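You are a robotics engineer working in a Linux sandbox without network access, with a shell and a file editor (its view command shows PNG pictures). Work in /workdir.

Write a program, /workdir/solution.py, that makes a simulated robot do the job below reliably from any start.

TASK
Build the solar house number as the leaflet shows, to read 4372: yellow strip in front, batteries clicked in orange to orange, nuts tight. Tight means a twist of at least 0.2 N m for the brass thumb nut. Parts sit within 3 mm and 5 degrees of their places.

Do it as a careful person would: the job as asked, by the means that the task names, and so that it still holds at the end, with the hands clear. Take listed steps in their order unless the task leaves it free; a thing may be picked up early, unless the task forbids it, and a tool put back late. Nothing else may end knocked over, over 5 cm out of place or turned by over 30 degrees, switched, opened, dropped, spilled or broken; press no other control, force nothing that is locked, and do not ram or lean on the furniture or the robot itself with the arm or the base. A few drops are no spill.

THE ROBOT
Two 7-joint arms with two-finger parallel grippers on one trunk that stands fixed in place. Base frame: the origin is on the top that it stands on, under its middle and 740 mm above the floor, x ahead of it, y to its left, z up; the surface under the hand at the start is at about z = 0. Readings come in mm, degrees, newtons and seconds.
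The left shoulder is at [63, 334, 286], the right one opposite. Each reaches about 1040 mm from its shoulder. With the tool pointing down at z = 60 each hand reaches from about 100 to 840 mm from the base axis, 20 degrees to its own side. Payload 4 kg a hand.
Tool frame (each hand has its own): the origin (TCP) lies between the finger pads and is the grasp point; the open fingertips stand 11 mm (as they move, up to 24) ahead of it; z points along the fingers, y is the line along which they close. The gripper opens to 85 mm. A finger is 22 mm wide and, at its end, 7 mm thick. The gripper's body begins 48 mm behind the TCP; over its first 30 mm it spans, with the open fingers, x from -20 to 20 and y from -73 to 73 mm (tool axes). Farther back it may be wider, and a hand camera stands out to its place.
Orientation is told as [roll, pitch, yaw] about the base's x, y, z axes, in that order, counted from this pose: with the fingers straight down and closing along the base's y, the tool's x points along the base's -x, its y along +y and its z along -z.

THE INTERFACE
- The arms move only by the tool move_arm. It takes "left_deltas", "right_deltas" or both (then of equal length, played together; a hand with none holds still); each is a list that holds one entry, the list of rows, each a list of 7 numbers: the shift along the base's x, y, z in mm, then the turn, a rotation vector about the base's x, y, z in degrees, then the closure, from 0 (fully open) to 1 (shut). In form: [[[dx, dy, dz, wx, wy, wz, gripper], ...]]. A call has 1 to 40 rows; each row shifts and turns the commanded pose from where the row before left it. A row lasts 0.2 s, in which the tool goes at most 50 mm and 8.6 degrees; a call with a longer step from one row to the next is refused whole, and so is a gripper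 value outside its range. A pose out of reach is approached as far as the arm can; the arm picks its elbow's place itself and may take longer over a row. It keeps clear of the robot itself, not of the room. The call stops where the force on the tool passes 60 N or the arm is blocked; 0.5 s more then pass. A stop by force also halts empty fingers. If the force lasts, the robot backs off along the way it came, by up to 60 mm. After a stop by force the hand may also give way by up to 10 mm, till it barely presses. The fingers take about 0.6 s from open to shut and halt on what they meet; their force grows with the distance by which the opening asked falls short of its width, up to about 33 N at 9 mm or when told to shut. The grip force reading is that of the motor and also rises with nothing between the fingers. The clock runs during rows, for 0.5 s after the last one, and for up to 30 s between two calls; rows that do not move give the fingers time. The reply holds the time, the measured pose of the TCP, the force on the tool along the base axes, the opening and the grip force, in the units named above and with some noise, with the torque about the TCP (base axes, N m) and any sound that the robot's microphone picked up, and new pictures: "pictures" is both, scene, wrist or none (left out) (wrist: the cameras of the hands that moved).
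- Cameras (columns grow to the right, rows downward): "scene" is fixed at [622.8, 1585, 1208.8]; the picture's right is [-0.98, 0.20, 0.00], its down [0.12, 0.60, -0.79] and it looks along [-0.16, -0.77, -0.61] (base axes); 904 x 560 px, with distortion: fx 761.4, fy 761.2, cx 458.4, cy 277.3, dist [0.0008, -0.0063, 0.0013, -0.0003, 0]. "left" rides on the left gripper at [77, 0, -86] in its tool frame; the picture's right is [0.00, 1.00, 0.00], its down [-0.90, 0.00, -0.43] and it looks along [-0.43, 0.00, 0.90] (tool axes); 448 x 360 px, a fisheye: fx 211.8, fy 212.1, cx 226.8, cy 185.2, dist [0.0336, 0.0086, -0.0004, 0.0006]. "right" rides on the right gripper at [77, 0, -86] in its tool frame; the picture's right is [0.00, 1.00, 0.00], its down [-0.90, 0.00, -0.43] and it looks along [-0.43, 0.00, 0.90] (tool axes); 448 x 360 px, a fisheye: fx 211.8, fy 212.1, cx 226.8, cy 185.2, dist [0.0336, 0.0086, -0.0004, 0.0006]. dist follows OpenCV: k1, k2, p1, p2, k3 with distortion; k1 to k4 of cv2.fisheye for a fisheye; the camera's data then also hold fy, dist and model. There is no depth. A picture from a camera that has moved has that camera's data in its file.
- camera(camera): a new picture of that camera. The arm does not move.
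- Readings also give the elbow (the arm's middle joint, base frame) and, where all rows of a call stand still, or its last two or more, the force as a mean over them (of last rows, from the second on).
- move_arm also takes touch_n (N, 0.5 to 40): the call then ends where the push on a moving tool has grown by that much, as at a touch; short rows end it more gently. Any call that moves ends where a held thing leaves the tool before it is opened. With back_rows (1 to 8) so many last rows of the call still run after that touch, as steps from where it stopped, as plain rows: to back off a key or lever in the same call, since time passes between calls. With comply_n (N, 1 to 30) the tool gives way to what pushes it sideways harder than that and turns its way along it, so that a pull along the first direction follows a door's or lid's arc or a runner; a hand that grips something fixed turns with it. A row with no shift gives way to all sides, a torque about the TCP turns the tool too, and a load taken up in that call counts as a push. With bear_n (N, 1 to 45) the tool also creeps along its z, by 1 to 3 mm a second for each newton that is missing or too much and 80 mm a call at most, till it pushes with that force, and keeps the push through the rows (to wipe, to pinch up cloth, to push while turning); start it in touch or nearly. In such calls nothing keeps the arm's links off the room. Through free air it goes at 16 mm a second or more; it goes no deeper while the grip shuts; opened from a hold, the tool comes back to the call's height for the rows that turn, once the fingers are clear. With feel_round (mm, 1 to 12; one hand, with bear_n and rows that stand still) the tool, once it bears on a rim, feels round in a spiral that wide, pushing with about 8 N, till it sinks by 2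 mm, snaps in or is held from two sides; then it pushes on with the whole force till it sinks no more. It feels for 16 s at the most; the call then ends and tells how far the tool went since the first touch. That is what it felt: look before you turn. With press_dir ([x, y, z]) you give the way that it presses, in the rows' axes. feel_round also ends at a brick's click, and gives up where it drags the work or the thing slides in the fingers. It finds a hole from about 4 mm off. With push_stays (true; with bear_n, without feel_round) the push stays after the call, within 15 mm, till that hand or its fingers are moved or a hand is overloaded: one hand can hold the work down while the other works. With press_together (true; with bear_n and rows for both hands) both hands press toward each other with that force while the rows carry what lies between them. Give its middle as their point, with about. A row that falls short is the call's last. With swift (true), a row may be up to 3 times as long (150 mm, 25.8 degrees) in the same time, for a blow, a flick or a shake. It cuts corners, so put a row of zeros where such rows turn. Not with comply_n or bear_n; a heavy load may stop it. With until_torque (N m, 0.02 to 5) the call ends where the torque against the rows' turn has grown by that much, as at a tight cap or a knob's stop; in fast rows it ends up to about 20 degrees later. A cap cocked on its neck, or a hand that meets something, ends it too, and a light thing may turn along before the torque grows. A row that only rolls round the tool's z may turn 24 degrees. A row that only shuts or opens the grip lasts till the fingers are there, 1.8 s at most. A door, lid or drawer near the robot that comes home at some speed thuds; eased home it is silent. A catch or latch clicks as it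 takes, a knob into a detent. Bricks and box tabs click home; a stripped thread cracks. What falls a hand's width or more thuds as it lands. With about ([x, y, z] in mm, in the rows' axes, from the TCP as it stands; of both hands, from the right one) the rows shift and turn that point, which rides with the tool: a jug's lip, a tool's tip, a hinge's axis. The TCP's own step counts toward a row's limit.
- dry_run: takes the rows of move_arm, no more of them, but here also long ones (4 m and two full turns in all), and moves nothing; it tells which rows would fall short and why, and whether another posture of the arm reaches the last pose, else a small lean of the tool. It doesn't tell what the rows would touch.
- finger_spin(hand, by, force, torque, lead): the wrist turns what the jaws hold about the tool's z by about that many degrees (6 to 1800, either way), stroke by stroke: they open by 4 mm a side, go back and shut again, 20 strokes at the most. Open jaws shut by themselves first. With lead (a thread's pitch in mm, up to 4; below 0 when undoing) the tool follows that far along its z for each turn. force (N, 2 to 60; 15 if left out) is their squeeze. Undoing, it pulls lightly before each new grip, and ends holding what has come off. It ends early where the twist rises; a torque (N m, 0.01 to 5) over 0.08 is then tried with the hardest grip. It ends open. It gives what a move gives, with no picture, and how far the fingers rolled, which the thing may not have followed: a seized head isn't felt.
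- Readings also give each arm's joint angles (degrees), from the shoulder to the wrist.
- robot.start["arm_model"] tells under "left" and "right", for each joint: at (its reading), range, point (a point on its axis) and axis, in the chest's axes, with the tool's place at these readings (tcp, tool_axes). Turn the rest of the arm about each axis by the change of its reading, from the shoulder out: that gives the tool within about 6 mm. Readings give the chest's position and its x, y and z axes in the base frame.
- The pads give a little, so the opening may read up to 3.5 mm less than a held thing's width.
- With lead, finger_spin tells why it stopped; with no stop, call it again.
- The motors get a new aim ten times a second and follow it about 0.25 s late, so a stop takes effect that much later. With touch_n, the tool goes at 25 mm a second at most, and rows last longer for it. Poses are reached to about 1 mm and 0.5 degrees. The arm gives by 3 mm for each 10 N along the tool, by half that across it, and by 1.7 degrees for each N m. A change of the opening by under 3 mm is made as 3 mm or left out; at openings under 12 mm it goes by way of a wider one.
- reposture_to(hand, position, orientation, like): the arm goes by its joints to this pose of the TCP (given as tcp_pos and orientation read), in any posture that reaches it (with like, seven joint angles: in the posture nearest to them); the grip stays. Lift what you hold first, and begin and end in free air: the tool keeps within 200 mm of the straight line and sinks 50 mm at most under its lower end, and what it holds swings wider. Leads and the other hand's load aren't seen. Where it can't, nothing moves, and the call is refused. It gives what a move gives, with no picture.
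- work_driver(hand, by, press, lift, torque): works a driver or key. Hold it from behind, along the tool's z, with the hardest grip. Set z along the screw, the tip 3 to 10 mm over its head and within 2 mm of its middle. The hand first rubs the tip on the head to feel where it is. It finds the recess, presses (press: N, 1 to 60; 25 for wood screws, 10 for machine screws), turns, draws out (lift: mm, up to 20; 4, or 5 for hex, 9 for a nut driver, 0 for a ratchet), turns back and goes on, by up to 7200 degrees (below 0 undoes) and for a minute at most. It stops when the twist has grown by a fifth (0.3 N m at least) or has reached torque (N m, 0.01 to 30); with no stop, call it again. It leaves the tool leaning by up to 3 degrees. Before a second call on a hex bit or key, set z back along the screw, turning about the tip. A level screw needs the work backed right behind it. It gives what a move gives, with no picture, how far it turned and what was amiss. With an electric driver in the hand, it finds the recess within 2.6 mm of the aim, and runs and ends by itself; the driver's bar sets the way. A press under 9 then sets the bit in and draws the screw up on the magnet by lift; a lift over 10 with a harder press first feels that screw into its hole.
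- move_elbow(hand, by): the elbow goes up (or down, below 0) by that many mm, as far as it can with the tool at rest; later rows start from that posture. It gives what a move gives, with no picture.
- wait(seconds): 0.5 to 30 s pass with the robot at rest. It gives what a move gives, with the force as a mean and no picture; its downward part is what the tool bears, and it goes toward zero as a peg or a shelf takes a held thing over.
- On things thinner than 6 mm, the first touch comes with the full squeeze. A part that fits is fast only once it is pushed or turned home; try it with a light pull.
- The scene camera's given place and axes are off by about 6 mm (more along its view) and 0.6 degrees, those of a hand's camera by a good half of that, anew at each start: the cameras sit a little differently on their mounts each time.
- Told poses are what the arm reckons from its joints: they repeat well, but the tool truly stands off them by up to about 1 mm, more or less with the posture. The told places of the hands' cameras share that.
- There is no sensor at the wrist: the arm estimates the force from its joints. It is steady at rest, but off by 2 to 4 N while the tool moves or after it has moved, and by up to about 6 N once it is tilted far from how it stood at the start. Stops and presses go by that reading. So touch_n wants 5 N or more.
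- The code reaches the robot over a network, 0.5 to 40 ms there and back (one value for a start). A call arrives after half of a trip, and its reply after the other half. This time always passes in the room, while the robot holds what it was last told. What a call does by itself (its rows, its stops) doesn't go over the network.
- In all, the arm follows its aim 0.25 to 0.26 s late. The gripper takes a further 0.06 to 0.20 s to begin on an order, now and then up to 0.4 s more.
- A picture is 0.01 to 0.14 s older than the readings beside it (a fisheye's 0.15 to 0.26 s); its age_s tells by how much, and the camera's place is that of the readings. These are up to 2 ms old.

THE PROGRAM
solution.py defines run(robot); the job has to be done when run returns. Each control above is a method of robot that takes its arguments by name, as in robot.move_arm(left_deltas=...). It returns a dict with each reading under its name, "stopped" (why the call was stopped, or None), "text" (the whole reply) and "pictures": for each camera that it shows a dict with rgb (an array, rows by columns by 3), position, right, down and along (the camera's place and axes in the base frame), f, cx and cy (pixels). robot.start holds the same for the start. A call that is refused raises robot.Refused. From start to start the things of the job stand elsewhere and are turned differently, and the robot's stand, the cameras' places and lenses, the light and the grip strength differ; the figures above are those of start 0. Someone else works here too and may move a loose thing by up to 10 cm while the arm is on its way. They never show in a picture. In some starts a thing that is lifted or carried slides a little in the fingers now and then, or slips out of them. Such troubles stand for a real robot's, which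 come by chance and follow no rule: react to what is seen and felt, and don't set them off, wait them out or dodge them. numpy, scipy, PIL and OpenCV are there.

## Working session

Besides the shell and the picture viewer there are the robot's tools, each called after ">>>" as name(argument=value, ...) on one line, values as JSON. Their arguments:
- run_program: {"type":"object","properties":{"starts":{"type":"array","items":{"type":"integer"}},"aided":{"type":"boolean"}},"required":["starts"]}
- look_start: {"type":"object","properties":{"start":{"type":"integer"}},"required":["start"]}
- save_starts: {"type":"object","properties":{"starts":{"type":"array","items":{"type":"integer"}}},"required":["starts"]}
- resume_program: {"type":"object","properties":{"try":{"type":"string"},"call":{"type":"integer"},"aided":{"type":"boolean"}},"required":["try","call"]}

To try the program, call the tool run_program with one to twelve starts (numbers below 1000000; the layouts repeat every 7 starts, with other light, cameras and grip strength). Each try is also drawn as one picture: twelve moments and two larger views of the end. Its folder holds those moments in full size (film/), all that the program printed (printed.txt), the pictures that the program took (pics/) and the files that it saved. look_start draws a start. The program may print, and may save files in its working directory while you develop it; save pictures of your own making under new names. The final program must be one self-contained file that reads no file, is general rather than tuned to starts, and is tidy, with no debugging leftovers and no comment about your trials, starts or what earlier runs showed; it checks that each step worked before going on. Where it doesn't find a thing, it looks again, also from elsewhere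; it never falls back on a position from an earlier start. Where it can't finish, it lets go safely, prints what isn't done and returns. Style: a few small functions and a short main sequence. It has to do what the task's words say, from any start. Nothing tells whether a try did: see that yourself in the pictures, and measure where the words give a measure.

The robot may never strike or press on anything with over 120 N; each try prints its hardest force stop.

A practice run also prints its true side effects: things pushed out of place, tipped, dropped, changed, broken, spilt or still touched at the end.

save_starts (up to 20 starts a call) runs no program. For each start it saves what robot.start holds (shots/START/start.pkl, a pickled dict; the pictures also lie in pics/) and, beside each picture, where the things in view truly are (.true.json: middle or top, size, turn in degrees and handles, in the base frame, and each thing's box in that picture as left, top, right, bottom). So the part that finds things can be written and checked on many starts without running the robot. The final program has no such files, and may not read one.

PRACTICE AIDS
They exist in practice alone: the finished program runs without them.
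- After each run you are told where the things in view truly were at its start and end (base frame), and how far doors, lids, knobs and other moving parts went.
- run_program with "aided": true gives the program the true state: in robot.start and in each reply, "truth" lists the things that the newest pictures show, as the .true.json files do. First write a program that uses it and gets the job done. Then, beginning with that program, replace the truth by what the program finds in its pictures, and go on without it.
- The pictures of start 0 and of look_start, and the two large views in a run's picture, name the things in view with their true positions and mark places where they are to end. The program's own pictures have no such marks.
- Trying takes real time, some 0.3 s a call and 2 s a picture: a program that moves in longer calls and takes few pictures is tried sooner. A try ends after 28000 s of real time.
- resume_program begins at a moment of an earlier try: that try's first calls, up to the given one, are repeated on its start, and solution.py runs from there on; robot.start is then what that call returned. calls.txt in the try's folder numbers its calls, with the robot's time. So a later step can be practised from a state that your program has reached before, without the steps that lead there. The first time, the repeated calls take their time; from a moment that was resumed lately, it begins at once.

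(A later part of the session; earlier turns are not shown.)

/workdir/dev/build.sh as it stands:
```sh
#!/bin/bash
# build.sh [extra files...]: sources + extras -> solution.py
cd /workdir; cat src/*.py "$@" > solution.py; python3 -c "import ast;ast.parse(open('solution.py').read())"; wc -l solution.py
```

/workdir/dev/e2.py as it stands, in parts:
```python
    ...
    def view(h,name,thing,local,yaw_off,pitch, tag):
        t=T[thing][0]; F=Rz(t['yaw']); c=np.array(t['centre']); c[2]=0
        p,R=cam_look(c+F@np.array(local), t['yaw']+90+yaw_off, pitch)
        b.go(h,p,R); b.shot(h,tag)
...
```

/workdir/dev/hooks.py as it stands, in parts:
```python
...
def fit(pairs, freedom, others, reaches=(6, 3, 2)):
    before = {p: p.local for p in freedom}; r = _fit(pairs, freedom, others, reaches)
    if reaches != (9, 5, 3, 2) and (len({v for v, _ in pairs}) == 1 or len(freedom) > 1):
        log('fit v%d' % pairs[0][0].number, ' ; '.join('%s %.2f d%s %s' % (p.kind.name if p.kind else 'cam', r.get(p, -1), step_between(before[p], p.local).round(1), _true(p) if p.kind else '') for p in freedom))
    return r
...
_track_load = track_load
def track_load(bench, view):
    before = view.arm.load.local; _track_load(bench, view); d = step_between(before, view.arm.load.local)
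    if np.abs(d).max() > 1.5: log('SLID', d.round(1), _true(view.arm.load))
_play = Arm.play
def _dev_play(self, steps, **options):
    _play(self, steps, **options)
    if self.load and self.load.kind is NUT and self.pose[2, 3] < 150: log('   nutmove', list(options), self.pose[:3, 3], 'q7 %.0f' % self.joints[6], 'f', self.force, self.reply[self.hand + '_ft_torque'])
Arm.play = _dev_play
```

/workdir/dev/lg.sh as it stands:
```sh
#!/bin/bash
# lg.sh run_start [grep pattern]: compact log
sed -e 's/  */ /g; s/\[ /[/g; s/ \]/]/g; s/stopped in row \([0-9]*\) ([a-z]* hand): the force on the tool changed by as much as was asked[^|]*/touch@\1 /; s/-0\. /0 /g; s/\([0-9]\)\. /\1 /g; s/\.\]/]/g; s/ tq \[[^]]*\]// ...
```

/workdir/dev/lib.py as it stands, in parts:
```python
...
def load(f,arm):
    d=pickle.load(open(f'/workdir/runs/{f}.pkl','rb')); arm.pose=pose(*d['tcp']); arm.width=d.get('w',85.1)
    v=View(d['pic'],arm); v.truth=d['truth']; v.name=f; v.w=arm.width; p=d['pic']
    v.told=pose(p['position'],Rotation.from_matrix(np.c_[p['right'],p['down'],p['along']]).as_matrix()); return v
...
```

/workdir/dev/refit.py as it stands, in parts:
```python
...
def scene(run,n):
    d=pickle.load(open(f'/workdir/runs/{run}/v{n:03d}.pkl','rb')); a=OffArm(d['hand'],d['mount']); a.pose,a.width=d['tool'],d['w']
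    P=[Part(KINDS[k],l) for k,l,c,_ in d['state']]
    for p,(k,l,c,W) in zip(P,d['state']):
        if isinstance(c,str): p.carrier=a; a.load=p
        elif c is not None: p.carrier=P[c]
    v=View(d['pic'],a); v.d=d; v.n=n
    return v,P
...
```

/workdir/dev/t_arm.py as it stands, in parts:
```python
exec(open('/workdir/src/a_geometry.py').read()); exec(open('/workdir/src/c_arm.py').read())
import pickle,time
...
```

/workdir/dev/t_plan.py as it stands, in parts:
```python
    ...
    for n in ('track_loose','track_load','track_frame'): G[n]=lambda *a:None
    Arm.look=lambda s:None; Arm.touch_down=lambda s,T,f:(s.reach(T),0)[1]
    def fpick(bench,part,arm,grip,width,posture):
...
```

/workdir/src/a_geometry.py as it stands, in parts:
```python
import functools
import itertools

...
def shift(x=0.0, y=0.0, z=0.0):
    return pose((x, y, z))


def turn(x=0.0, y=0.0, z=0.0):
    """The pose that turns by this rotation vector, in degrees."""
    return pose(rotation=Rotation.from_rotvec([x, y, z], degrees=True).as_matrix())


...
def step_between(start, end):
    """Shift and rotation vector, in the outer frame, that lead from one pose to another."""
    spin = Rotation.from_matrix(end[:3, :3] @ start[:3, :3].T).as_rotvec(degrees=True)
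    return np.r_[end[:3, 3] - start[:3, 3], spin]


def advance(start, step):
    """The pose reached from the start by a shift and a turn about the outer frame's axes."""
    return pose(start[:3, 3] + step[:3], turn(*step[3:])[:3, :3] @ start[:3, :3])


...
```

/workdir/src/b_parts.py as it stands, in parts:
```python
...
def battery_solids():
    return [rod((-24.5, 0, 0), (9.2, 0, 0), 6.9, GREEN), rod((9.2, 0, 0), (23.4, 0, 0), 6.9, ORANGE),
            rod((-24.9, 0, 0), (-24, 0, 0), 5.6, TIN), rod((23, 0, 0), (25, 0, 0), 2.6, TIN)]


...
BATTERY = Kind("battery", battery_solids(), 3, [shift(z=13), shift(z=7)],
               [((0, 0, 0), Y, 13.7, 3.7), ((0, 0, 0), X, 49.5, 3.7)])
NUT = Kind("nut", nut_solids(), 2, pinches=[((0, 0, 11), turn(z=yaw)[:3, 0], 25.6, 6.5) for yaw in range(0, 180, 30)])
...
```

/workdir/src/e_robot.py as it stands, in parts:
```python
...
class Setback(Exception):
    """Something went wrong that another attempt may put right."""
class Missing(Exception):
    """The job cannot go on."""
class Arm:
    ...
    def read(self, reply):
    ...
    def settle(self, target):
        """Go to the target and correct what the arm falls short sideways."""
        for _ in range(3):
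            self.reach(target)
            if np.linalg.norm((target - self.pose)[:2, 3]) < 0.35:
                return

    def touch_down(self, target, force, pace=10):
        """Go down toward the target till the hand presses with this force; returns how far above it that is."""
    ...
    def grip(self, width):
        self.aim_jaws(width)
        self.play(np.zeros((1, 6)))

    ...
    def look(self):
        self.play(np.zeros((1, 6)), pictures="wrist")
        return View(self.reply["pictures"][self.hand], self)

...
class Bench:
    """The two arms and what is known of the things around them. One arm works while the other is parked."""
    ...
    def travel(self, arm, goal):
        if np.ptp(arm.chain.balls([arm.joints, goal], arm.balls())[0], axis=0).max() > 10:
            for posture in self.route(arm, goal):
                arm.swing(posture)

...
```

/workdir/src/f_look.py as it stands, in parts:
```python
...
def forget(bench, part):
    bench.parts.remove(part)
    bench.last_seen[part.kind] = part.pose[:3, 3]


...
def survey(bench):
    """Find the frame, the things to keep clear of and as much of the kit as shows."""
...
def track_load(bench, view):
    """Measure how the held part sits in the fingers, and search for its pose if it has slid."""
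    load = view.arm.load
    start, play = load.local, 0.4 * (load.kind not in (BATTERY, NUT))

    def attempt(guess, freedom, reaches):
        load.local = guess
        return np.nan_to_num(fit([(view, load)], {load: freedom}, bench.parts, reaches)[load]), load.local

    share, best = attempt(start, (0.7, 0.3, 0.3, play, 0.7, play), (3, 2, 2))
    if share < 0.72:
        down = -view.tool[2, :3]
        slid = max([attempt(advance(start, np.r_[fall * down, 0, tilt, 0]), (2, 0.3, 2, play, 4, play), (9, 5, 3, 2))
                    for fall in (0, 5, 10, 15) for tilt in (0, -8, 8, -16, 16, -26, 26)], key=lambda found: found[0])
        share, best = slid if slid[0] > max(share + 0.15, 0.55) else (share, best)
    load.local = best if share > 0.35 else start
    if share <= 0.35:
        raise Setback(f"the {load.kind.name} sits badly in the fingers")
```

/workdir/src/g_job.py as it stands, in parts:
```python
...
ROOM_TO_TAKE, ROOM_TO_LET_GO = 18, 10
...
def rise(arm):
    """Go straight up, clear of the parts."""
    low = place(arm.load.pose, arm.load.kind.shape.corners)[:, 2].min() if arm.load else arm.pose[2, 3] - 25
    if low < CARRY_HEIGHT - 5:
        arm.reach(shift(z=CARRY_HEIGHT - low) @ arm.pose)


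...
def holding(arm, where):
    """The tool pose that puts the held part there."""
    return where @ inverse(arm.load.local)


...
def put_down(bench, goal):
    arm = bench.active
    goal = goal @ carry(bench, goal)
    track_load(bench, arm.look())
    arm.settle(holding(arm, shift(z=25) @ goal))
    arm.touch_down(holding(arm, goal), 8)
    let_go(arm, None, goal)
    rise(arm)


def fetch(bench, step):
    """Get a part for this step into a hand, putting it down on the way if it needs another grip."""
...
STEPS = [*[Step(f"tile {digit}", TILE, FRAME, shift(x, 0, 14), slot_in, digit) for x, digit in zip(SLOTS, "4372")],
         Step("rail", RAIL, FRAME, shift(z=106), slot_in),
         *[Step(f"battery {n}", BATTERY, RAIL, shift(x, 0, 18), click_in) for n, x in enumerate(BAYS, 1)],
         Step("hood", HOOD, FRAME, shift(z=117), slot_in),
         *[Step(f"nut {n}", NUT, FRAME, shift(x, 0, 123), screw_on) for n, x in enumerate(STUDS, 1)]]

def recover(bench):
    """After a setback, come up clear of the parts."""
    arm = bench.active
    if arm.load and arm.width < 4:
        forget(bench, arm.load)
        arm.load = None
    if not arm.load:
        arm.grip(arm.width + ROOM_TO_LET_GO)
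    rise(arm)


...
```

View /workdir/v/m.png

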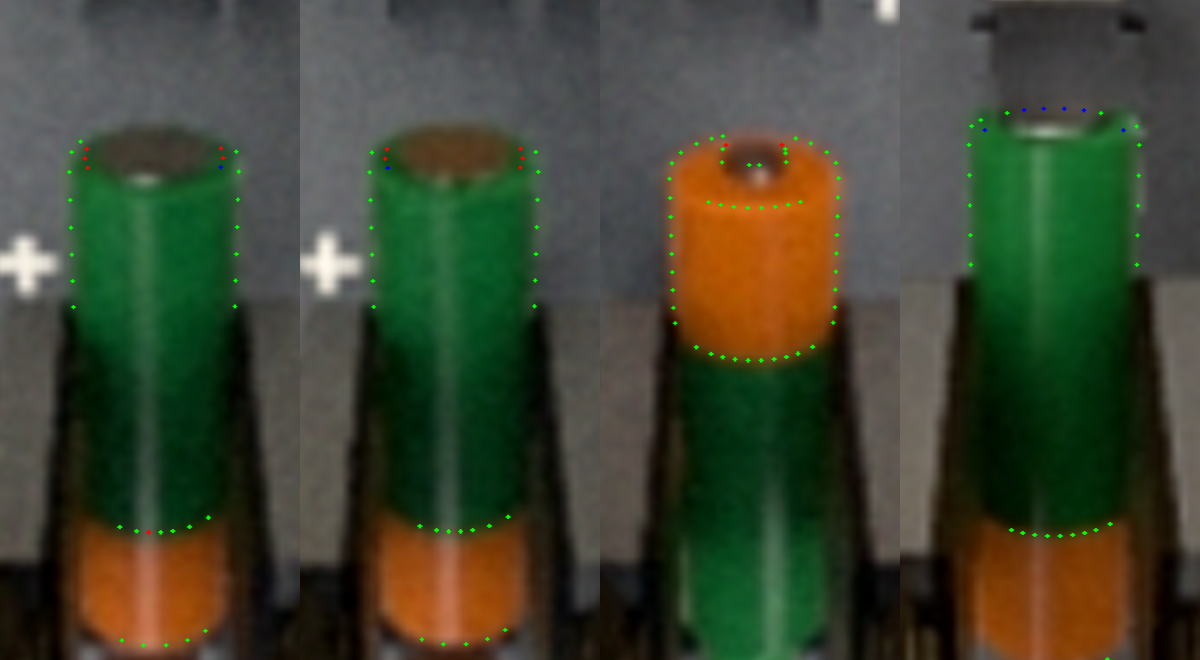

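```bash
cd /workdir; sed -i 's/rod((-24.9, 0, 0), (-24, 0, 0), 5.6, TIN)/rod((-24.8, 0, 0), (-24, 0, 0), 4.9, TIN)/; s/rod((-24.5, 0, 0), (9.2, 0, 0), 6.9, GREEN)/rod((-24.6, 0, 0), (9.2, 0, 0), 6.9, GREEN)/' src/b_parts.py
sed -i 's/attempt(start, (0.7, 0.3, 0.3, play, 0.7, play), (3, 2, 2))/attempt(start, (0.3, 0.3, 0.2, play, 0.3, play), (3, 2))/' src/f_look.py
python3 - <<'E'
import sys,time; sys.path.insert(0,'dev'); from refit import *
class B: pass
_fit=fit; import off; LOG=[]
def f2(*a): r=_fit(*a); LOG.append(list(r.values())[0]); return r
off.fit=f2
for run,n0,ns in (('018_start3',44,(44,45,46)),('018_start5',39,(39,40,44,50,52)),('018_start5',57,(57,58,60)),('018_start5',67,(67,68))):
  l=scene(run,n0)[0].arm.load.local
  for n in ns:
   for dl in ([(0,0,0),(0,2.5,0),(0,0,10),(0,0,-10),(2,0,0)] if n==n0 else [(0,0,0)]):
    v,P=scene(run,n); b=B(); b.parts=P; L=v.arm.load; L.local=advance(l,np.array([dl[0],0,-dl[1],0,dl[2],0])); t=time.time(); LOG.clear()
    try: track_load(b,v)
    except Setback as s: print(s)
    print(run,n,dl,'->',err(v,v.arm.load).round(1),step_between(l,v.arm.load.local).round(1),'A %.2f B %.2f'%(LOG[0],np.nanmax(LOG[1:]+[0])))
E
```

```text
018_start3 44 (0, 0, 0) -> [ 0.4  0.5 -0.3  0.6] [ 0.1 -0.   0.1 -0.   0.1 -0. ] A 0.85 B 0.00
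018_start3 44 (0, 2.5, 0) -> [-0.6  0.6  1.9  0.6] [ 1.5 -0.  -1.9 -0.   0.1 -0. ] A 0.83 B 0.00
018_start3 44 (0, 0, 10) -> [ 2.5  0.5 -3.8  0.6] [-2.5 -0.1  3.2  0.  -1.6  0. ] A 0.43 B 0.91
018_start3 44 (0, 0, -10) -> [ 2.5  0.5 -3.9  0.6] [-2.6 -0.1  3.3  0.  -2.1  0. ] A 0.64 B 0.91
018_start3 44 (2, 0, 0) -> [-0.2  0.6  0.3  0.6] [ 0.8  0.  -0.4 -0.   0.  -0. ] A 0.77 B 0.00
018_start3 45 (0, 0, 0) -> [ 1.2 -0.1 -0.3  0.1] [ 0.1 -0.   0.1 -0.   0.1 -0. ] A 0.78 B 0.00
018_start3 46 (0, 0, 0) -> [ 1.5  0.4 -1.7 -0.3] [-2.1 -0.1 -1.8 -0.   9.7 -0. ] A 0.21 B 0.92
018_start5 39 (0, 0, 0) -> [ 0.7 -0.1 -0.1 -0.2] [-0.4 -0.  -0.1  0.  -0.   0. ] A 0.80 B 0.00
018_start5 39 (0, 2.5, 0) -> [-0.4 -0.1  2.  -0.2] [ 0.7 -0.  -2.2  0.  -0.   0. ] A 0.78 B 0.00
018_start5 39 (0, 0, 10) -> [ 1.3 -0.1 -0.5 -0.2] [-1.  -0.1  0.3 -0.   0.5  0. ] A 0.30 B 0.92
018_start5 39 (0, 0, -10) -> [ 3.1 -0.1 -2.6 -0.2] [ -2.8  -0.1   2.4   0.  -12.    0. ] A 0.67 B 0.88
018_start5 39 (2, 0, 0) -> [ 1.2 -0.  -0.5 -0.2] [-0.9 -0.   0.3 -0.   0.4  0. ] A 0.13 B 0.91
018_start5 40 (0, 0, 0) -> [ 0.8  0.  -0.3 -0.2] [-0.5 -0.  -0.2  0.  -0.1  0. ] A 0.68 B 0.79
018_start5 44 (0, 0, 0) -> [ 3.4 -0.2 -2.3  0.1] [-2.5 -0.1  2.1  0.  -4.   0. ] A 0.62 B 0.78
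018_start5 50 (0, 0, 0) -> [0.8 0.3 0.3 0.3] [-0.5  0.  -0.2  0.  -0.1  0. ] A 0.63 B 0.78
018_start5 52 (0, 0, 0) -> [ 0.6  0.4  0.4 -0.1] [-0.4  0.  -0.1  0.  -0.   0. ] A 0.65 B 0.74
018_start5 57 (0, 0, 0) -> [ 0.5 -0.3 -0.4  0. ] [-0.3 -0.1 -0.1  0.   0.  -0. ] A 0.88 B 0.00
018_start5 57 (0, 2.5, 0) -> [-0.7 -0.4  1.6  0. ] [ 0.9 -0.2 -2.1  0.   0.1 -0. ] A 0.88 B 0.00
018_start5 57 (0, 0, 10) -> [ 2.2 -0.3 -2.3  0. ] [ -2.   -0.1   1.7  -0.  -10.1  -0. ] A 0.32 B 0.91
018_start5 57 (0, 0, -10) -> [ 1.9 -0.3 -2.   0. ] [-1.7 -0.1  1.5 -0.  -5.8 -0. ] A 0.68 B 0.91
018_start5 57 (2, 0, 0) -> [ 1.9 -0.4 -2.1  0. ] [-1.7 -0.1  1.6 -0.  -2.6 -0. ] A 0.69 B 0.95
018_start5 58 (0, 0, 0) -> [ 1.  -0.  -0.3 -0.5] [-0.3  0.1 -0.1  0.   0.  -0. ] A 0.82 B 0.00
018_start5 60 (0, 0, 0) -> [ 1.1 -0.5 -0.2 -0.5] [-0.2  0.  -0.1  0.   0.  -0. ] A 0.75 B 0.00
018_start5 67 (0, 0, 0) -> [ 0.1 -0.7 -0.2  0.4] [-0.2  0.   0.  -0.  -0.1 -0. ] A 0.85 B 0.00
018_start5 67 (0, 2.5, 0) -> [ 1.3 -0.6  1.9  0.4] [ 1.   0.  -2.1 -0.  -0.3 -0. ] A 0.93 B 0.00
018_start5 67 (0, 0, 10) -> [ 1.3 -0.6 -0.6  0.4] [ 0.9 -0.   0.4  0.   9.7 -0. ] A 0.78 B 0.00
018_start5 67 (0, 0, -10) -> [-0.4 -0.7 -0.2  0.4] [-0.7  0.  -0.  -0.  -2.4 -0. ] A 0.48 B 0.96
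018_start5 67 (2, 0, 0) -> [ 0.6 -0.6 -6.6  0.3] [ 0.3  0.   6.4  0.  20.6 -0. ] A 0.15 B 0.97
018_start5 68 (0, 0, 0) -> [-0.1  0.1 -0.2  0.5] [-0.2  0.  -0.   0.   0.  -0. ] A 0.75 B 0.00
```

```bash
cd /workdir; python3 - <<'E'
s=open('src/f_look.py').read()
a=s.index('def track_load(')
s=s[:a]+'''def track_load(bench, view):
    """Measure how the held part sits in the fingers, and search for its pose if it has sunk or pivoted."""
    load = view.arm.load
    start, large = load.local, load.kind not in (BATTERY, NUT)

    def attempt(guess, freedom, reaches):
        load.local = guess
        shares = fit([(view, load)], {load: np.add(freedom, [0, 0, 0, 0.4 * large, 0, 0.4 * large])}, bench.parts, reaches)
        return np.nan_to_num(shares[load]), load.local

    share, best = attempt(start, (0.3, 0.3, 0.2, 0, 0.3, 0), (3, 2))
    if share < 0.6 + 0.15 * large:
        guesses = [shift(*-fall * view.tool[2, :3]) @ shift(z=20) @ turn(y=tilt) @ shift(z=-20) @ start
                   for fall in (0, 5, 10, 15) for tilt in (0, -8, 8, -16, 16, -26, 26)]
        slid = max([attempt(guess, (0.4 + large, 0.3, 2, 0, 4, 0), (9, 5, 3, 2)) for guess in guesses], key=lambda found: found[0])
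        share, best = slid if slid[0] > max(share + 0.2, 0.55) else (share, best)
    load.local = best if share > 0.35 else start
    if share <= 0.35:
        raise Setback(f"the {load.kind.name} sits badly in the fingers")
'''
open('src/f_look.py','w').write(s)
s=open('src/a_geometry.py').read()
s=s.replace("import functools\n","import contextlib\nimport functools\n")
open('src/a_geometry.py','w').write(s)
s=open('src/g_job.py').read()
s=s.replace('''    track_load(bench, arm.look())
    arm.settle(holding(arm, shift(z=25) @ goal))
    arm.touch_down(holding(arm, goal), 8)
''','''    with contextlib.suppress(Setback):
        track_load(bench, arm.look())
    arm.settle(holding(arm, shift(z=25) @ goal))
    arm.touch_down(holding(arm, goal), 8, 3)
''')
a=s.index('def recover(')
s=s[:a]+'''def recover(bench, put_back):
    """After a setback, come up clear of the parts and, if asked, put the held one back where it was taken."""
    arm = bench.active
    if arm.load and arm.width < 4:
        forget(bench, arm.load)
        arm.load = None
    if not arm.load:
        arm.grip(arm.width + ROOM_TO_LET_GO)
    rise(arm)
    if arm.load and put_back:
        put_down(bench, bench.bare[-1].pose)


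def carry_out(bench, step):
    for attempt in range(9):
        try:
            if attempt:
                recover(bench, put_back=attempt % 3 == 0)
            if not bench.active.load:
                fetch(bench, step)
            step.action(bench, step)
            return rise(bench.active)
        except Setback as setback:
            reason = setback
    raise Missing(reason)


def run(robot):
    bench, remaining = Bench(robot), list(STEPS)
    try:
        survey(bench)
        while remaining:
            carry_out(bench, remaining[0])
            remaining.pop(0)
    except (Setback, Missing) as reason:
        print(f"Not done: {', '.join(step.name for step in remaining)} ({reason})")
    with contextlib.suppress(Setback):
        recover(bench, put_back=True)
        bench.travel(bench.active, bench.active.parked)
'''
open('src/g_job.py','w').write(s)
E
dev/build.sh dev/hooks.py; python3 - <<'E'
import sys,time; sys.path.insert(0,'dev'); from refit import *
class B: pass
_fit=fit; import off; LOG=[]
def f2(*a): r=_fit(*a); LOG.append(list(r.values())[0]); return r
off.fit=f2
for run,n0,ns in (('018_start3',44,(46,)),('018_start2',35,(35,37,38,39,42)),('018_start5',17,(17,18)),('018_start5',35,(35,36))):
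  l=scene(run,n0)[0].arm.load.local
  for n in ns:
    v,P=scene(run,n); b=B(); b.parts=P; L=v.arm.load; L.local=l; LOG.clear()
    try: track_load(b,v)
    except Setback as s: print(s)
    print(run,n,'->',err(v,v.arm.load).round(1),step_between(l,v.arm.load.local).round(1),'A %.2f B %.2f'%(LOG[0],np.nanmax(LOG[1:]+[0])))
E
timeout 300 python3 dev/t_plan.py 5 2>&1 | tail -3 | cut -c1-300
```

```text
1432 solution.py
018_start3 46 -> [ 1.1  0.5 -1.1 -0.3] [-1.6 -0.  -2.3 -0.   9.4 -0. ] A 0.21 B 0.95
018_start2 35 -> [-0.   1.   1.   0.2] [-0.  -0.1 -0.   0.   0.1  0.1] A 0.91 B 0.00
018_start2 37 -> [ 0.3 -0.1  1.2 -0.1] [ 0.6 -0.1  4.5  0.2  0.2 -0.1] A 0.13 B 0.91
018_start2 38 -> [0.9 0.8 4.1 0.3] [ 0.4 -0.   8.2  0.6 -1.  -0. ] A 0.04 B 0.91
018_start2 39 -> [1.5 1.1 4.8 0.3] [-0.6  0.2  7.9  0.4 -1.8  0.2] A 0.04 B 0.91
018_start2 42 -> [ 1.4  0.6  4.8 -0.6] [-0.6  0.2  7.7  0.4 -1.9  0.2] A 0.04 B 0.91
018_start5 17 -> [ 0.3  0.1  0.1 -0.2] [-0.  -0.2 -0.  -0.3 -0.3 -0.2] A 0.91 B 0.00
018_start5 18 -> [ 0.3  0.3 -0.2 -0.3] [-0.  -0.3 -0.  -0.3 -0.3 -0.3] A 0.85 B 0.00
018_start5 35 -> [ 0.5  1.2 -0.4 -0.4] [-0.1 -0.   0.4  0.4 -0.2  0. ] A 0.96 B 0.00
018_start5 36 -> [ 0.4  1.4  0.  -0.1] [-0.1 -0.   0.4  0.4 -0.2  0.1] A 0.97 B 0.00
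  File "<string>", line 1256, in click_in
  File "<string>", line 1243, in press_home
TypeError: <lambda>() takes 3 positional arguments but 4 were given
```

```bash
cd /workdir; sed -i "s/Arm.touch_down=lambda s,T,f:(s.reach(T),0)\[1\]/Arm.touch_down=lambda s,T,*f:(s.reach(T),0)[1]; G['resemblance']=lambda *a:1/" dev/t_plan.py; timeout 300 python3 dev/t_plan.py 5 2>&1 | tail -3 | cut -c1-300
```

```text
start 5 cpu 9 robot 294 parked [np.float64(-110.0), np.float64(-110.0)] vias [0, 0, 0, 0, 0, 0, 0, 0, 0, 0, 0, 0, 0, 0, 0, 0, 0, 0, 0, 0, 0, 0, 1, 0, 0]
    tile left lean 0 | tile left lean 10 | tile left lean 0 | tile left lean 0 | rail right lean 0 | battery left lean 0 | battery left lean 0 | battery left lean 0 | hood left lean 0 | nut left lean 0 | nut left lean 0
```

>>> run_program(starts=[3,5,2,1], aided=true)

```text
start 3: the program ran to its end; ended at 878 s after 335 calls; force stops 0; side effects: none; picture: runs/019_start3/film.png
truly, at the start (base frame, mm): house number frame middle [301.0, 294.0, 65.0], turned -89.0 degrees; number four tile middle [314.0, 611.0, 53.0], turned -105.0 degrees; number three tile middle [198.0, 604.0, 53.0], turned -105.0 degrees; number seven tile middle [335.0, 688.0, 53.0], turned -105.0 degrees; number two tile middle [239.0, 754.0, 53.0], turned -105.0 degrees; lamp rail middle [176.0, 300.0, 11.0], turned -97.0 degrees; solar panel hood middle [349.0, -108.0, 12.0], turned -108.0 degrees; solar light battery middle [112.0, 78.0, 13.0], turned 33.0 degrees; solar light battery middle [135.0, 42.0, 13.0], turned -147.0 degrees; solar light battery middle [158.0, 7.0, 13.0], turned 33.0 degrees; brass thumb nut middle [140.0, -104.0, 8.0], turned -104.0 degrees; brass thumb nut middle [225.0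, -186.0, 8.0], turned -69.0 degrees; number five tile middle [219.0, 679.0, 53.0], turned -105.0 degrees; grooved tile rack middle [272.0, 664.0, 11.0], turned -105.0 degrees; cell rest middle [135.0, 42.0, 4.0], turned -57.0 degrees; leaflet middle [545.0, 413.0, 133.0], turned -107.0 degrees
truly, at the end (base frame, mm): house number frame middle [301.0, 294.0, 65.0], turned -89.0 degrees; number four tile middle [299.0, 396.0, 59.0], turned -89.0 degrees; number three tile middle [300.0, 328.0, 59.0], turned -89.0 degrees; number seven tile middle [301.0, 259.0, 59.0], turned -88.0 degrees; number two tile middle [303.0, 191.0, 59.0], turned -88.0 degrees; lamp rail middle [300.0, 295.0, 117.0], turned -88.0 degrees; solar panel hood middle [300.0, 294.0, 129.0], turned -89.0 degrees; brass thumb nut middle [305.0, 144.0, 131.0], turned -136.0 degrees; brass thumb nut middle [298.0, 444.0, 131.0], turned -70.0 degrees

start 5: the program ran to its end; ended at 486 s after 279 calls; force stops 0; side effects: none; picture: runs/019_start5/film.png
truly, at the start (base frame, mm): house number frame middle [340.0, 297.0, 65.0], turned -103.0 degrees; number four tile middle [224.0, 618.0, 53.0], turned -61.0 degrees; number three tile middle [147.0, 531.0, 53.0], turned -61.0 degrees; number seven tile middle [185.0, 687.0, 53.0], turned -61.0 degrees; number two tile middle [71.0, 667.0, 53.0], turned -61.0 degrees; lamp rail middle [200.0, 294.0, 11.0], turned -96.0 degrees; solar panel hood middle [314.0, -109.0, 12.0], turned -85.0 degrees; solar light battery middle [143.0, 68.0, 13.0], turned -15.0 degrees; solar light battery middle [132.0, 28.0, 13.0], turned 165.0 degrees; solar light battery middle [121.0, -13.0, 13.0], turned -15.0 degrees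; brass thumb nut middle [174.0, -103.0, 8.0], turned -109.0 degrees; brass thumb nut middle [242.0, -108.0, 8.0], turned -98.0 degrees; grooved tile rack middle [157.0, 626.0, 11.0], turned -61.0 degrees; number five tile middle [109.0, 599.0, 53.0], turned -61.0 degrees; cell rest middle [132.0, 28.0, 4.0], turned -105.0 degrees; leaflet middle [622.0, 347.0, 133.0], turned -93.0 degrees
truly, at the end (base frame, mm): house number frame middle [340.0, 297.0, 65.0], turned -103.0 degrees; number four tile middle [363.0, 396.0, 59.0], turned -103.0 degrees; number three tile middle [347.0, 330.0, 59.0], turned -104.0 degrees; number seven tile middle [331.0, 263.0, 59.0], turned -104.0 degrees; number two tile middle [316.0, 198.0, 59.0], turned -103.0 degrees; lamp rail middle [339.0, 299.0, 117.0], turned -103.0 degrees; solar panel hood middle [338.0, 297.0, 129.0], turned -103.0 degrees; brass thumb nut middle [174.0, -103.0, 8.0], turned -109.0 degrees; brass thumb nut middle [241.0, -109.0, 8.0], turned 36.0 degrees; number five tile middle [109.0, 599.0, 53.0], turned -61.0 degrees
Not done: nut 1, nut 2 (the frame was not found again)

start 2: the program ran to its end; ended at 362 s after 209 calls; force stops 0; side effects: none; picture: runs/019_start2/film.png
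truly, at the start (base frame, mm): house number frame middle [250.0, 48.0, 65.0], turned -72.0 degrees; number four tile middle [337.0, 372.0, 53.0], turned -91.0 degrees; number three tile middle [226.0, 335.0, 53.0], turned -91.0 degrees; number seven tile middle [338.0, 452.0, 53.0], turned -91.0 degrees; number two tile middle [228.0, 491.0, 53.0], turned -91.0 degrees; lamp rail middle [108.0, 58.0, 11.0], turned -92.0 degrees; solar panel hood middle [278.0, -310.0, 12.0], turned -87.0 degrees; solar light battery middle [0.0, -156.0, 13.0], turned 19.0 degrees; solar light battery middle [14.0, -196.0, 13.0], turned -161.0 degrees; solar light battery middle [28.0, -235.0, 13.0], turned 19.0 degrees; brass thumb nut middle [124.0, -264.0, 8.0], turned -116.0 degrees; brass thumb nut middle [6.0, -393.0, 8.0], turned -109.0 degrees; leaflet middle [531.0, 50.0, 133.0], turned -88.0 degrees; number five tile middle [227.0, 413.0, 53.0], turned -91.0 degrees; grooved tile rack middle [283.0, 413.0, 11.0], turned -91.0 degrees
truly, at the end (base frame, mm): house number frame middle [250.0, 48.0, 65.0], turned -72.0 degrees; number four tile middle [217.0, 145.0, 59.0], turned -71.0 degrees; number three tile middle [239.0, 80.0, 59.0], turned -72.0 degrees; number seven tile middle [260.0, 15.0, 59.0], turned -72.0 degrees; number two tile middle [282.0, -49.0, 59.0], turned -71.0 degrees; lamp rail middle [250.0, 47.0, 117.0], turned -72.0 degrees; solar panel hood middle [278.0, -310.0, 12.0], turned -87.0 degrees; solar light battery middle [230.0, 110.0, 124.0], turned -71.0 degrees; solar light battery middle [14.0, -196.0, 13.0], turned -161.0 degrees; solar light battery middle [28.0, -236.0, 13.0], turned 19.0 degrees; brass thumb nut middle [6.0, -393.0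, 8.0], turned -109.0 degrees
Not done: battery 2, battery 3, hood, nut 1, nut 2 (the arm could not swing (it found no way there; nothing moved))

start 1: the program ran to its end; ended at 444 s after 291 calls; force stops 0; side effects: none; picture: runs/019_start1/film.png
truly, at the start (base frame, mm): house number frame middle [365.0, 244.0, 65.0], turned -134.0 degrees; number four tile middle [468.0, 540.0, 53.0], turned -150.0 degrees; number three tile middle [381.0, 617.0, 53.0], turned -150.0 degrees; number seven tile middle [538.0, 580.0, 53.0], turned -150.0 degrees; number two tile middle [516.0, 695.0, 53.0], turned -150.0 degrees; lamp rail middle [262.0, 361.0, 11.0], turned -128.0 degrees; solar panel hood middle [126.0, -31.0, 12.0], turned -144.0 degrees; solar light battery middle [135.0, 179.0, 13.0], turned -33.0 degrees; solar light battery middle [113.0, 144.0, 13.0], turned 147.0 degrees; solar light battery middle [90.0, 109.0, 13.0], turned -33.0 degrees; brass thumb nut middle [1.0, 106.0, 8.0], turned -107.0 degrees; brass thumb nut middle [-91.0, 75.0, 8.0], turned -109.0 degrees; leaflet middle [579.0, 106.0, 133.0], turned -114.0 degrees; number five tile middle [448.0, 656.0, 53.0], turned -150.0 degrees; grooved tile rack middle [476.0, 608.0, 11.0], turned -150.0 degrees; cell rest middle [113.0, 144.0, 4.0], turned -123.0 degrees
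truly, at the end (base frame, mm): house number frame middle [365.0, 244.0, 65.0], turned -134.0 degrees; number four tile middle [436.0, 318.0, 59.0], turned -133.0 degrees; number three tile middle [389.0, 269.0, 59.0], turned -134.0 degrees; number seven tile middle [341.0, 220.0, 59.0], turned -133.0 degrees; number two tile middle [295.0, 171.0, 59.0], turned -134.0 degrees; lamp rail middle [365.0, 246.0, 117.0], turned -134.0 degrees; solar panel hood middle [126.0, -31.0, 12.0], turned -144.0 degrees; solar light battery middle [412.0, 293.0, 124.0], turned -134.0 degrees; solar light battery middle [113.0, 144.0, 13.0], turned 148.0 degrees; solar light battery middle [90.0, 108.0, 13.0], turned -32.0 degrees; brass thumb nut middle [-91.0, 75.0, 8.0], turned -109.0 degrees; leaflet middle [579.0, 106.0, 133.0], turned -114.0 degrees; grooved tile rack middle [476.0, 608.0, 11.0], turned -150.0 degrees; cell rest middle [113.0, 144.0, 4.0], turned -122.0 degrees; number five tile middle [448.0, 656.0, 53.0], turned -150.0 degrees
Not done: battery 1, battery 2, battery 3, hood, nut 1, nut 2 (nothing was there to touch)
```

```bash
cd /workdir; dev/lg.sh 019_start3 | sed -n '/===== nut 1/,$p' | grep -v route | cut -c1-260 | head -48; echo; dev/lg.sh 019_start5 | sed -n '/===== nut 1/,$p' | grep -v route | head -14; echo; dev/lg.sh 019_start2 | sed -n '/===== battery 2/,$p' | head -8; echo; dev/lg.sh 019_start1 | sed -n '/===== battery 1/,$p' | grep -v route| head -24
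```

```text
[229 t383] ===== nut 1
[229 t383] pick nut left lean 0 [79 24 0 97 0 59 16]
[233 t394] fit v49 nut 0.58 d[0.9 0.4 0 0 0 0] err [-0.8 1.2 0] yaw -21.8 tilt 0
[235 t396] fit v50 nut 0.47 d[-0.5 -0.1 0 0 0 0] err [-0.6 0.7 0] yaw -21.8 tilt 0
[235 t396] SETBACK the nut is no longer where it was
[239 t401] fit v51 nut 0.91 d[2.2 -4.5 0 0 0 0] err [-0.8 0.4 0] yaw -56.8 tilt 0
[239 t401] fit v51 nut 0.48 d[-3.8 -0.6 0 0 0 0] err [-1 0.9 0] yaw -50.0 tilt 0
[239 t401] spot nut [([225.0, -185.0], -126, None)]
[239 t401] pick nut left lean 0 [72 36 0 76 0 68 -6]
[242 t409] fit v52 nut 0.49 d[1 -1.1 0 0 0 0] err [0.6 0.9 0] yaw -56.8 tilt 0
[242 t409] SETBACK the nut is no longer where it was
[245 t412] fit v53 nut 0.95 d[1.7 -0.1 0 0 0 0] err [-0.4 0.9 0] yaw -56.8 tilt 0
[245 t412] spot nut [([226.0, -185.0], -126, None)]
[245 t412] pick nut left lean 0 [72 36 0 75 0 68 -36]
[248 t419] fit v54 nut 0.47 d[0.3 -0.8 0 0 0 0] err [0.5 0.9 0] yaw -56.8 tilt 0
[248 t419] SETBACK the nut is no longer where it was
[251 t423] fit v55 nut 0.95 d[1.8 -0.8 0 0 0 0] err [0.2 0.9 -0] yaw -45.9 tilt 0
[251 t423] spot nut [([226.0, -186.0], 65, None)]
[251 t423] pick nut left lean 0 [72 36 0 75 0 68 -17]
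[254 t430] fit v56 nut 0.51 d[0.2 -0.1 0 0 0 0] err [0.4 1 -0] yaw -45.9 tilt 0
[256 t432] fit v57 nut 0.57 d[-0.5 -0.1 0 0 0 0] err [0.3 0.5 -0] yaw -45.9 tilt 0
[262 t444] fit v58 nut 0.76 d[-0.3 0 -0.1 0 -0.1 0] err [1.2 0.2 0.5] yaw -45.6 tilt 0
[262 t444] fit v58 frame 0.70 d[-0.4 0.2 0 0 0 -0.3] err [-0.4 -1.5 -0.5] yaw -0.0 tilt 0 ; hood 0.92 d[-0.6 -0.3 -0.1 0 0 0.1] err [-1 -0.8 -0.1] yaw 0.1 tilt 0 ; rail 0.73 d[0.3 -0.4 0 0 0 0.1] err 
[265 t447] fit v59 nut 0.71 d[0 0.1 -0.1 0 -0.2 -0] err [0.2 -0.1 0.5] yaw -46.1 tilt 0
[265 t447] fit v59 frame 0.68 d[0.7 -0.7 0 0 0 0.1] err [0.3 -0.8 -0.5] yaw 0.1 tilt 0 ; hood 0.93 d[-0.5 -0.1 -0.1 0 0 0.1] err [-0.8 -0.2 -0.1] yaw 0.2 tilt 0 ; rail 0.88 d[-0.1 0 0 0 0 -0] err [-0.
[267 t450] reply left [297.5 444.4 157.1] f [-2.1, 0.9, -0.5] w 25.2 | touch@6 | 
[268 t456] reply left [297.6 444.2 157] f [-1.3, -0.1, 0.7] w 25.2 | stopped in row 3 (left hand): it sank and bears again, or is held from two sides; the commanded pose is now th | the left tool went
[275 t524] reply left [297.9 444 154.3] f [-1.5, 0.4, -1.6] w 38.9 | None | fingers rolled: 720.0 / strokes: 5
[278 t584] reply left [298.2 443.8 152.2] f [-0.5, -0.4, -0.6] w 38.9 | None | fingers rolled: 720.0 / strokes: 5
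[281 t630] reply left [298.1 444 151.4] f [-0.9, 0.2, -0.6] w 38.4 | the twist at the wrist rose to the torque asked for | fingers rolled: 301.0 / strokes: 5
[282 t631] ===== nut 2
[286 t640] spot nut []
[289 t646] fit v61 nut 0.80 d[-1.8 3.6 0 0 0 0] err [-0.9 0.9 0] yaw -21.8 tilt 0
[289 t646] spot nut [([141.0, -103.0], -126, None)]
[289 t646] pick nut left lean 0 [79 24 0 97 0 59 -13]
[293 t655] fit v62 nut 0.46 d[0.3 -0.3 0 0 0 0] err [-0.8 1.2 0] yaw -21.8 tilt 0
[293 t655] SETBACK the nut is no longer where it was
[296 t658] fit v63 nut 0.48 d[-1.1 -0.5 0 0 0 0] err [-1.3 1 0] yaw -50.0 tilt 0
[296 t658] spot nut []
[299 t664] fit v64 nut 0.94 d[1.3 2.1 0 0 0 0] err [-0.7 0.5 0] yaw -21.8 tilt 0
[299 t664] spot nut [([141.0, -103.0], -126, None)]
[299 t664] pick nut left lean 0 [79 24 0 97 0 59 46]
[302 t672] fit v65 nut 0.87 d[0.2 -0.1 0 0 0 0] err [-0.6 0.7 0] yaw -21.8 tilt 0
[304 t674] fit v66 nut 0.60 d[-0.2 -0.2 0 0 0 0] err [-0.4 0.5 0] yaw -21.8 tilt 0
[310 t686] fit v67 nut 0.71 d[0 0 0.2 0 0.1 -0] err [0.3 -0.3 0.1] yaw -21.9 tilt 0
[310 t686] fit v67 frame 0.84 d[0.7 0.3 0 0 0 0.4] err [0 -0.1 -0.5] yaw 0.5 tilt 0 ; hood 0.89 d[0.2 0.4 0.1 0 0 0] err [-0.9 0.8 -0.1] yaw 0.6 tilt 0 ; rail 0.67 d[-0.2 -0.7 0 0 0 -0.2] err [-0.8 0.
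[313 t689] fit v68 nut 0.73 d[0 0 0.1 0 0.1 -0] err [0.9 0.5 0.7] yaw -21.4 tilt 0
[313 t689] fit v68 frame 0.76 d[-0.2 0.1 0 0 0 -0.1] err [-0.1 -0.4 -0.5] yaw 0.4 tilt 0 ; hood 0.84 d[-0.2 0.5 0.1 0 0 0.2] err [-1.2 1.1 0.1] yaw 0.7 tilt 0 ; rail 0.67 d[0 0.2 0 0 0 -0.1] err [-0.8

[240 t407] ===== nut 1
[240 t407] pick nut left lean 0 [67 28 0 90 0 62 86]
[244 t417] fit v50 nut 0.96 d[-1.4 -0.5 0 0 0 0] err [0.8 -0.9 0] yaw 35.1 tilt 0
[246 t419] fit v51 nut 0.90 d[0.4 0.2 0 0 0 0] err [0.5 -0.5 0] yaw 35.1 tilt 0
[253 t436] fit v52 nut 0.89 d[0 0 0 0 -0.1 0] err [-0.1 -0.1 0.2] yaw 35.4 tilt 0
[253 t436] fit v52 frame 0.78 d[0.9 0.5 0 0 0 -0.1] err [0.2 -1.2 -0.5] yaw -0.7 tilt 0 ; hood 0.87 d[-0.9 -0.2 -0.1 0 0 0.1] err [-1.1 0.5 -0.1] yaw -0.6 tilt 0 ; rail 0.33 d[0.7 -0.1 0.1 0 0 0] err 
[270 t468] fit v59 nut 0.75 d[0 0 0.1 0 0 -0] err [-0.9 0.3 -0.2] yaw 36.3 tilt 0
[271 t469] nutmove [] [241.5 -108.4 52.9] q7 -50 f [2.3 0.5 0.1] [0.01, 0.41, -0.18]
[272 t470] nutmove [] [241.6 -108.3 54.3] q7 -50 f [2.1 0.7 -0.4] [-0.08, 0.45, -0.2]
[273 t471] nutmove [] [241.6 -108.2 54.2] q7 -50 f [2.1 0.7 -0.4] [-0.08, 0.45, -0.2]
[274 t474] reply left [240.4 -108.2 28.8] f [1.8, 0.8, 0.9] w 25.6 | touch@12 | 
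[274 t474] nutmove ['touch_n'] [240.4 -108.2 28.8] q7 -50 f [1.8 0.8 0.9] [0.07, 0.45, -0.07]
[274 t474] touch 8 height -0.01 aside before [0.49 0.13] after [-0.71 0.13] f [1.8 0.8 0.9]

[176 t322] ===== battery 2
[176 t322] pick battery left lean 10 [100 38 0 73 9 74 58]
[177 t324] SETBACK no free way for the arm
[178 t325] pick battery left lean 10 [100 38 0 73 9 74 58]
[179 t326] route left [53 5 1 125 0 50 20] -> [100 38 0 73 9 74 58] vias 2 cpu 0.7
[181 t331] SETBACK the arm could not swing (it found no way there; nothing moved)
[182 t332] pick battery left lean 10 [100 38 0 73 9 74 58]
[183 t333] route left [101 33 -1 80 4 79 54] -> [100 38 0 73 9 74 58] vias 0 cpu 0.1

[140 t249] ===== battery 1
[140 t249] pick battery right lean 10 [75 31 0 87 -11 60 77]
[145 t258] fit v33 battery 0.90 d[-0.3 0.8 0 0 0 -0.2] err [1.2 1.7 0] yaw -0.3 tilt 0
[147 t260] fit v34 battery 0.88 d[0.1 -0.1 0 0 0 1] err [1.4 1.6 0] yaw 0.7 tilt 0
[153 t272] fit v35 battery 0.85 d[-0.2 0 0 0 0.1 -0] err [-0.1 0.7 0.4] yaw 0.3 tilt 0
[153 t272] fit v35 frame 0.88 d[0.5 0.1 0 0 0 0.1] err [-2.2 1.6 -0.5] yaw 0.3 tilt 0 ; rail 0.93 d[0.5 -0.3 0.2 0 0 0.1] err [-0.3 2.6 0.2] yaw 0.4 tilt 0
[156 t275] fit v36 battery 0.72 d[-0.1 0 0 0 0.1 -0] err [-0.3 0.7 0.7] yaw 0.3 tilt 0
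[156 t275] fit v36 frame 0.71 d[-0.1 0.5 0 0 0 0.1] err [-2.5 1.2 -0.5] yaw 0.4 tilt 0 ; rail 0.91 d[-0.1 0.2 -0.1 0 0 -0.1] err [-0.7 2.4 0.2] yaw 0.4 tilt 0
[158 t278] reply right [411.7 291.8 156.6] f [1.1, -0.1, 0.0] w 13.6 | touch@7 | 
[161 t280] fit v37 battery 0.82 d[-0.2 0 0 0 0.1 -0] err [0.6 0.9 0.3] yaw 0.3 tilt 1
[161 t280] fit v37 frame 0.74 d[-0.2 0.2 0 0 0 -0.1] err [-2.5 0.9 -0.5] yaw 0.3 tilt 0 ; rail 0.93 d[-0.2 0 0 0 0 -0] err [-0.9 2.1 0.2] yaw 0.2 tilt 0
[166 t286] SETBACK the arm was held up
[168 t287] fit v38 battery 0.85 d[-0.1 0 0 0 0.1 -0] err [0.5 0.5 0.3] yaw 0.3 tilt 2
[168 t287] fit v38 frame 0.85 d[0.2 -0.5 0 0 0 -0.1] err [-2.3 1.4 -0.5] yaw 0.2 tilt 0 ; rail 0.93 d[0 -0.4 0.1 0 0 0.1] err [-0.6 2.2 0.3] yaw 0.3 tilt 0
[171 t290] fit v39 battery 0.84 d[-0.1 0 0 0 0.1 -0] err [0 0.7 -0.1] yaw 0.3 tilt 2
[171 t290] fit v39 frame 0.79 d[0 0 0 0 0 0.2] err [-2.3 1.4 -0.5] yaw 0.4 tilt 0 ; rail 0.89 d[0 0.3 0 0 0 -0.1] err [-0.7 2.5 0.3] yaw 0.4 tilt 0
[176 t295] SETBACK the arm was held up
[178 t297] fit v40 battery 0.85 d[-0.1 0 0 0 0.1 -0] err [0.5 0.4 0.6] yaw 0.3 tilt 2
[178 t297] fit v40 frame 0.85 d[0.1 0.3 0 0 0 -0.2] err [-2.7 1.2 -0.5] yaw 0.2 tilt 0 ; rail 0.91 d[0.2 -0.3 0.2 0 0 0.1] err [-0.9 2 0.4] yaw 0.3 tilt 0
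[181 t300] fit v41 battery 0.79 d[0 0 0.1 0 0.1 -0] err [1.3 0.5 -0.3] yaw 0.3 tilt 2
[181 t300] fit v41 frame 0.57 d[-0.1 -0.7 0 0 0 0.1] err [-2 1.6 -0.5] yaw 0.3 tilt 0 ; rail 0.97 d[-0.2 0 0 0 0 0] err [-0.4 2.4 0.5] yaw 0.3 tilt 0
[186 t307] SETBACK the arm was held up
[191 t315] fit v42 battery 0.85 d[0.1 0 0 0 0.1 -0] err [1.8 0.6 0.2] yaw -0.5 tilt 2
[193 t319] reply right [138.8 179.3 36.9] f [-0.3, 0.7, -2.1] w 13.6 | touch@10 | 
```

```bash
cd /workdir; dev/lg.sh 019_start3 | sed -n '/v68 frame/,$p' | grep -v route | cut -c1-330 | head; grep -h "tool went" runs/019_start3/log.txt | cut -c200-520; echo; dev/lg.sh 019_start1 | sed -n '/===== battery 1/,$p' | grep -v -E "route|fit v3|fit v4[01]"| tail -22; echo;  dev/lg.sh 019_start2 | sed -n '/===== battery 2/,$p' | tail -8; python3 - <<'E'
import cv2
im=cv2.imread('runs/019_start3/film.png'); print(im.shape); h=im.shape[0]; cv2.imwrite('v/m.png',im[int(h*0.58):])
E
```

```text
[313 t689] fit v68 frame 0.76 d[-0.2 0.1 0 0 0 -0.1] err [-0.1 -0.4 -0.5] yaw 0.4 tilt 0 ; hood 0.84 d[-0.2 0.5 0.1 0 0 0.2] err [-1.2 1.1 0.1] yaw 0.7 tilt 0 ; rail 0.67 d[0 0.2 0 0 0 -0.1] err [-0.8
[317 t694] reply left [305.4 144.5 157.4] f [-2.1, -0.2, -0.3] w 25.6 | touch@7 | 
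[318 t711] reply left [305.6 144.1 156.1] f [0.8, 8.1, 3.0] w 25.2 | None | the left tool went since the first touch: [0.2, -0.3, -1.2]
[325 t777] reply left [305.3 144.3 153] f [-0.2, 1.9, -1.4] w 38.4 | None | fingers rolled: 720.0 / strokes: 5
[328 t834] reply left [305 144.1 150.7] f [-0.4, 0.6, -0.5] w 38.4 | None | fingers rolled: 720.0 / strokes: 5
[331 t870] reply left [305 143.7 148.7] f [-1.1, 1.4, -1.9] w 38.4 | the twist at the wrist rose to the torque asked for | fingers rolled: 293.0 / strokes: 4
 now th | the left tool went since the first touch: [0.1, -0.2, -0.1]


[249 t399] fit v54 battery 0.85 d[-0.2 0 0 0 0 -0] err [0.7 0.9 0.6] yaw 0.2 tilt 1
[249 t399] fit v54 frame 0.61 d[-0.3 0 0 0 0 -0.2] err [-2.2 1.3 -0.5] yaw 0.2 tilt 0 ; rail 0.92 d[0 -0.1 0 0 0 0] err [-0.5 2 0.4] yaw 0.2 tilt 0
[252 t402] fit v55 battery 0.64 d[-0.1 0.1 0 0 0 -0] err [0.2 0.1 0.5] yaw 0.2 tilt 1
[252 t402] fit v55 frame 0.62 d[0.3 0.1 0 0 0 0.2] err [-2.5 1.5 -0.5] yaw 0.4 tilt 0 ; rail 0.89 d[0.1 0.3 -0.1 0 0 -0.1] err [-0.8 2.4 0.3] yaw 0.3 tilt 0
[255 t406] SETBACK the arm was held up
[257 t407] fit v56 battery 0.85 d[-0.1 0 0 0 0.1 0] err [0.4 0.3 0.3] yaw 0.3 tilt 1
[257 t407] fit v56 frame 0.85 d[0.1 -0.3 0 0 0 -0] err [-2.4 1.8 -0.5] yaw 0.4 tilt 0 ; rail 0.95 d[0 -0.2 0 0 0 0.1] err [-0.7 2.5 0.3] yaw 0.3 tilt 0
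[260 t410] fit v57 battery 0.73 d[-0.1 0 0 0 0.1 0] err [1 0.8 0] yaw 0.3 tilt 1
[260 t410] fit v57 frame 0.71 d[-0.6 0.3 0 0 0 -0] err [-2.2 1.1 -0.5] yaw 0.3 tilt 0 ; rail 0.97 d[-0.1 0.1 0 0 0 -0.1] err [-0.7 2 0.3] yaw 0.2 tilt 0
[265 t415] SETBACK the arm was held up
[267 t417] fit v58 battery 0.85 d[-0.1 0 0 0 0.1 0] err [0.4 1 0.4] yaw 0.3 tilt 2
[267 t417] fit v58 frame 0.85 d[0.5 -0.4 0 0 0 0] err [-2.3 1.8 -0.5] yaw 0.4 tilt 0 ; rail 0.94 d[-0.1 -0.2 0 0 0 0] err [-0.8 2.4 0.3] yaw 0.3 tilt 0
[270 t420] fit v59 battery 0.85 d[-0.1 0 0 0 0.1 0] err [0 0.8 0.5] yaw 0.3 tilt 1
[270 t420] fit v59 frame 0.57 d[0.2 0.2 0 0 0 0.1] err [-2.6 1.8 -0.5] yaw 0.4 tilt 0 ; rail 0.92 d[0.1 0.1 0 0 0 -0] err [-1 2.5 0.3] yaw 0.4 tilt 0
[272 t423] reply right [412.1 291.9 156.6] f [-0.3, -0.2, 0.9] w 13.6 | touch@6 | 
[275 t425] fit v60 battery 0.71 d[-0.1 0 0 0 0.1 0] err [0.5 0.4 0.2] yaw 0.3 tilt 2
[275 t425] fit v60 frame 0.49 d[-0.6 0.4 0 0 0 -0.1] err [-2.4 1.1 -0.5] yaw 0.3 tilt 0 ; rail 0.87 d[0.1 0.1 0 0 0 -0.1] err [-0.7 1.9 0.3] yaw 0.2 tilt 0
[282 t432] fit v61 battery 0.77 d[-0.1 0 0 0 0.1 0] err [1.1 0.7 0.2] yaw 0.3 tilt 2
[282 t432] fit v61 frame 0.39 d[0.2 -0.1 0 0 0 0.1] err [-2.5 1.4 -0.5] yaw 0.4 tilt 0 ; rail 0.86 d[-0.1 0.1 0 0 0 -0] err [-0.8 2.3 0.3] yaw 0.3 tilt 0
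[289 t442] reply right [417.3 297.7 155.9] f [-5.0, -9.4, 29.4] w 0.0 | None | heard: snap
[289 t442] SETBACK nothing was there to touch
[291 t444] SETBACK the arm was held up

[191 t341] SETBACK the arm could not swing (it found no way there; nothing moved)
[192 t342] pick battery left lean 10 [100 38 0 73 9 74 58]
[193 t343] route left [101 33 -1 80 4 79 54] -> [100 38 0 73 9 74 58] vias 0 cpu 0.1
[193 t343] SETBACK the arm could not swing (it found no way there; nothing moved)
[194 t344] pick battery left lean 10 [100 38 0 73 9 74 58]
[195 t345] route left [101 33 -1 80 4 79 54] -> [100 38 0 73 9 74 58] vias 0 cpu 0.1
[195 t345] SETBACK the arm could not swing (it found no way there; nothing moved)
[196 t346] route left [101 33 -1 80 4 79 54] -> [-110 -15 0 97 0 99 0] vias 2 cpu 2.5
(1000, 1280, 3)
```

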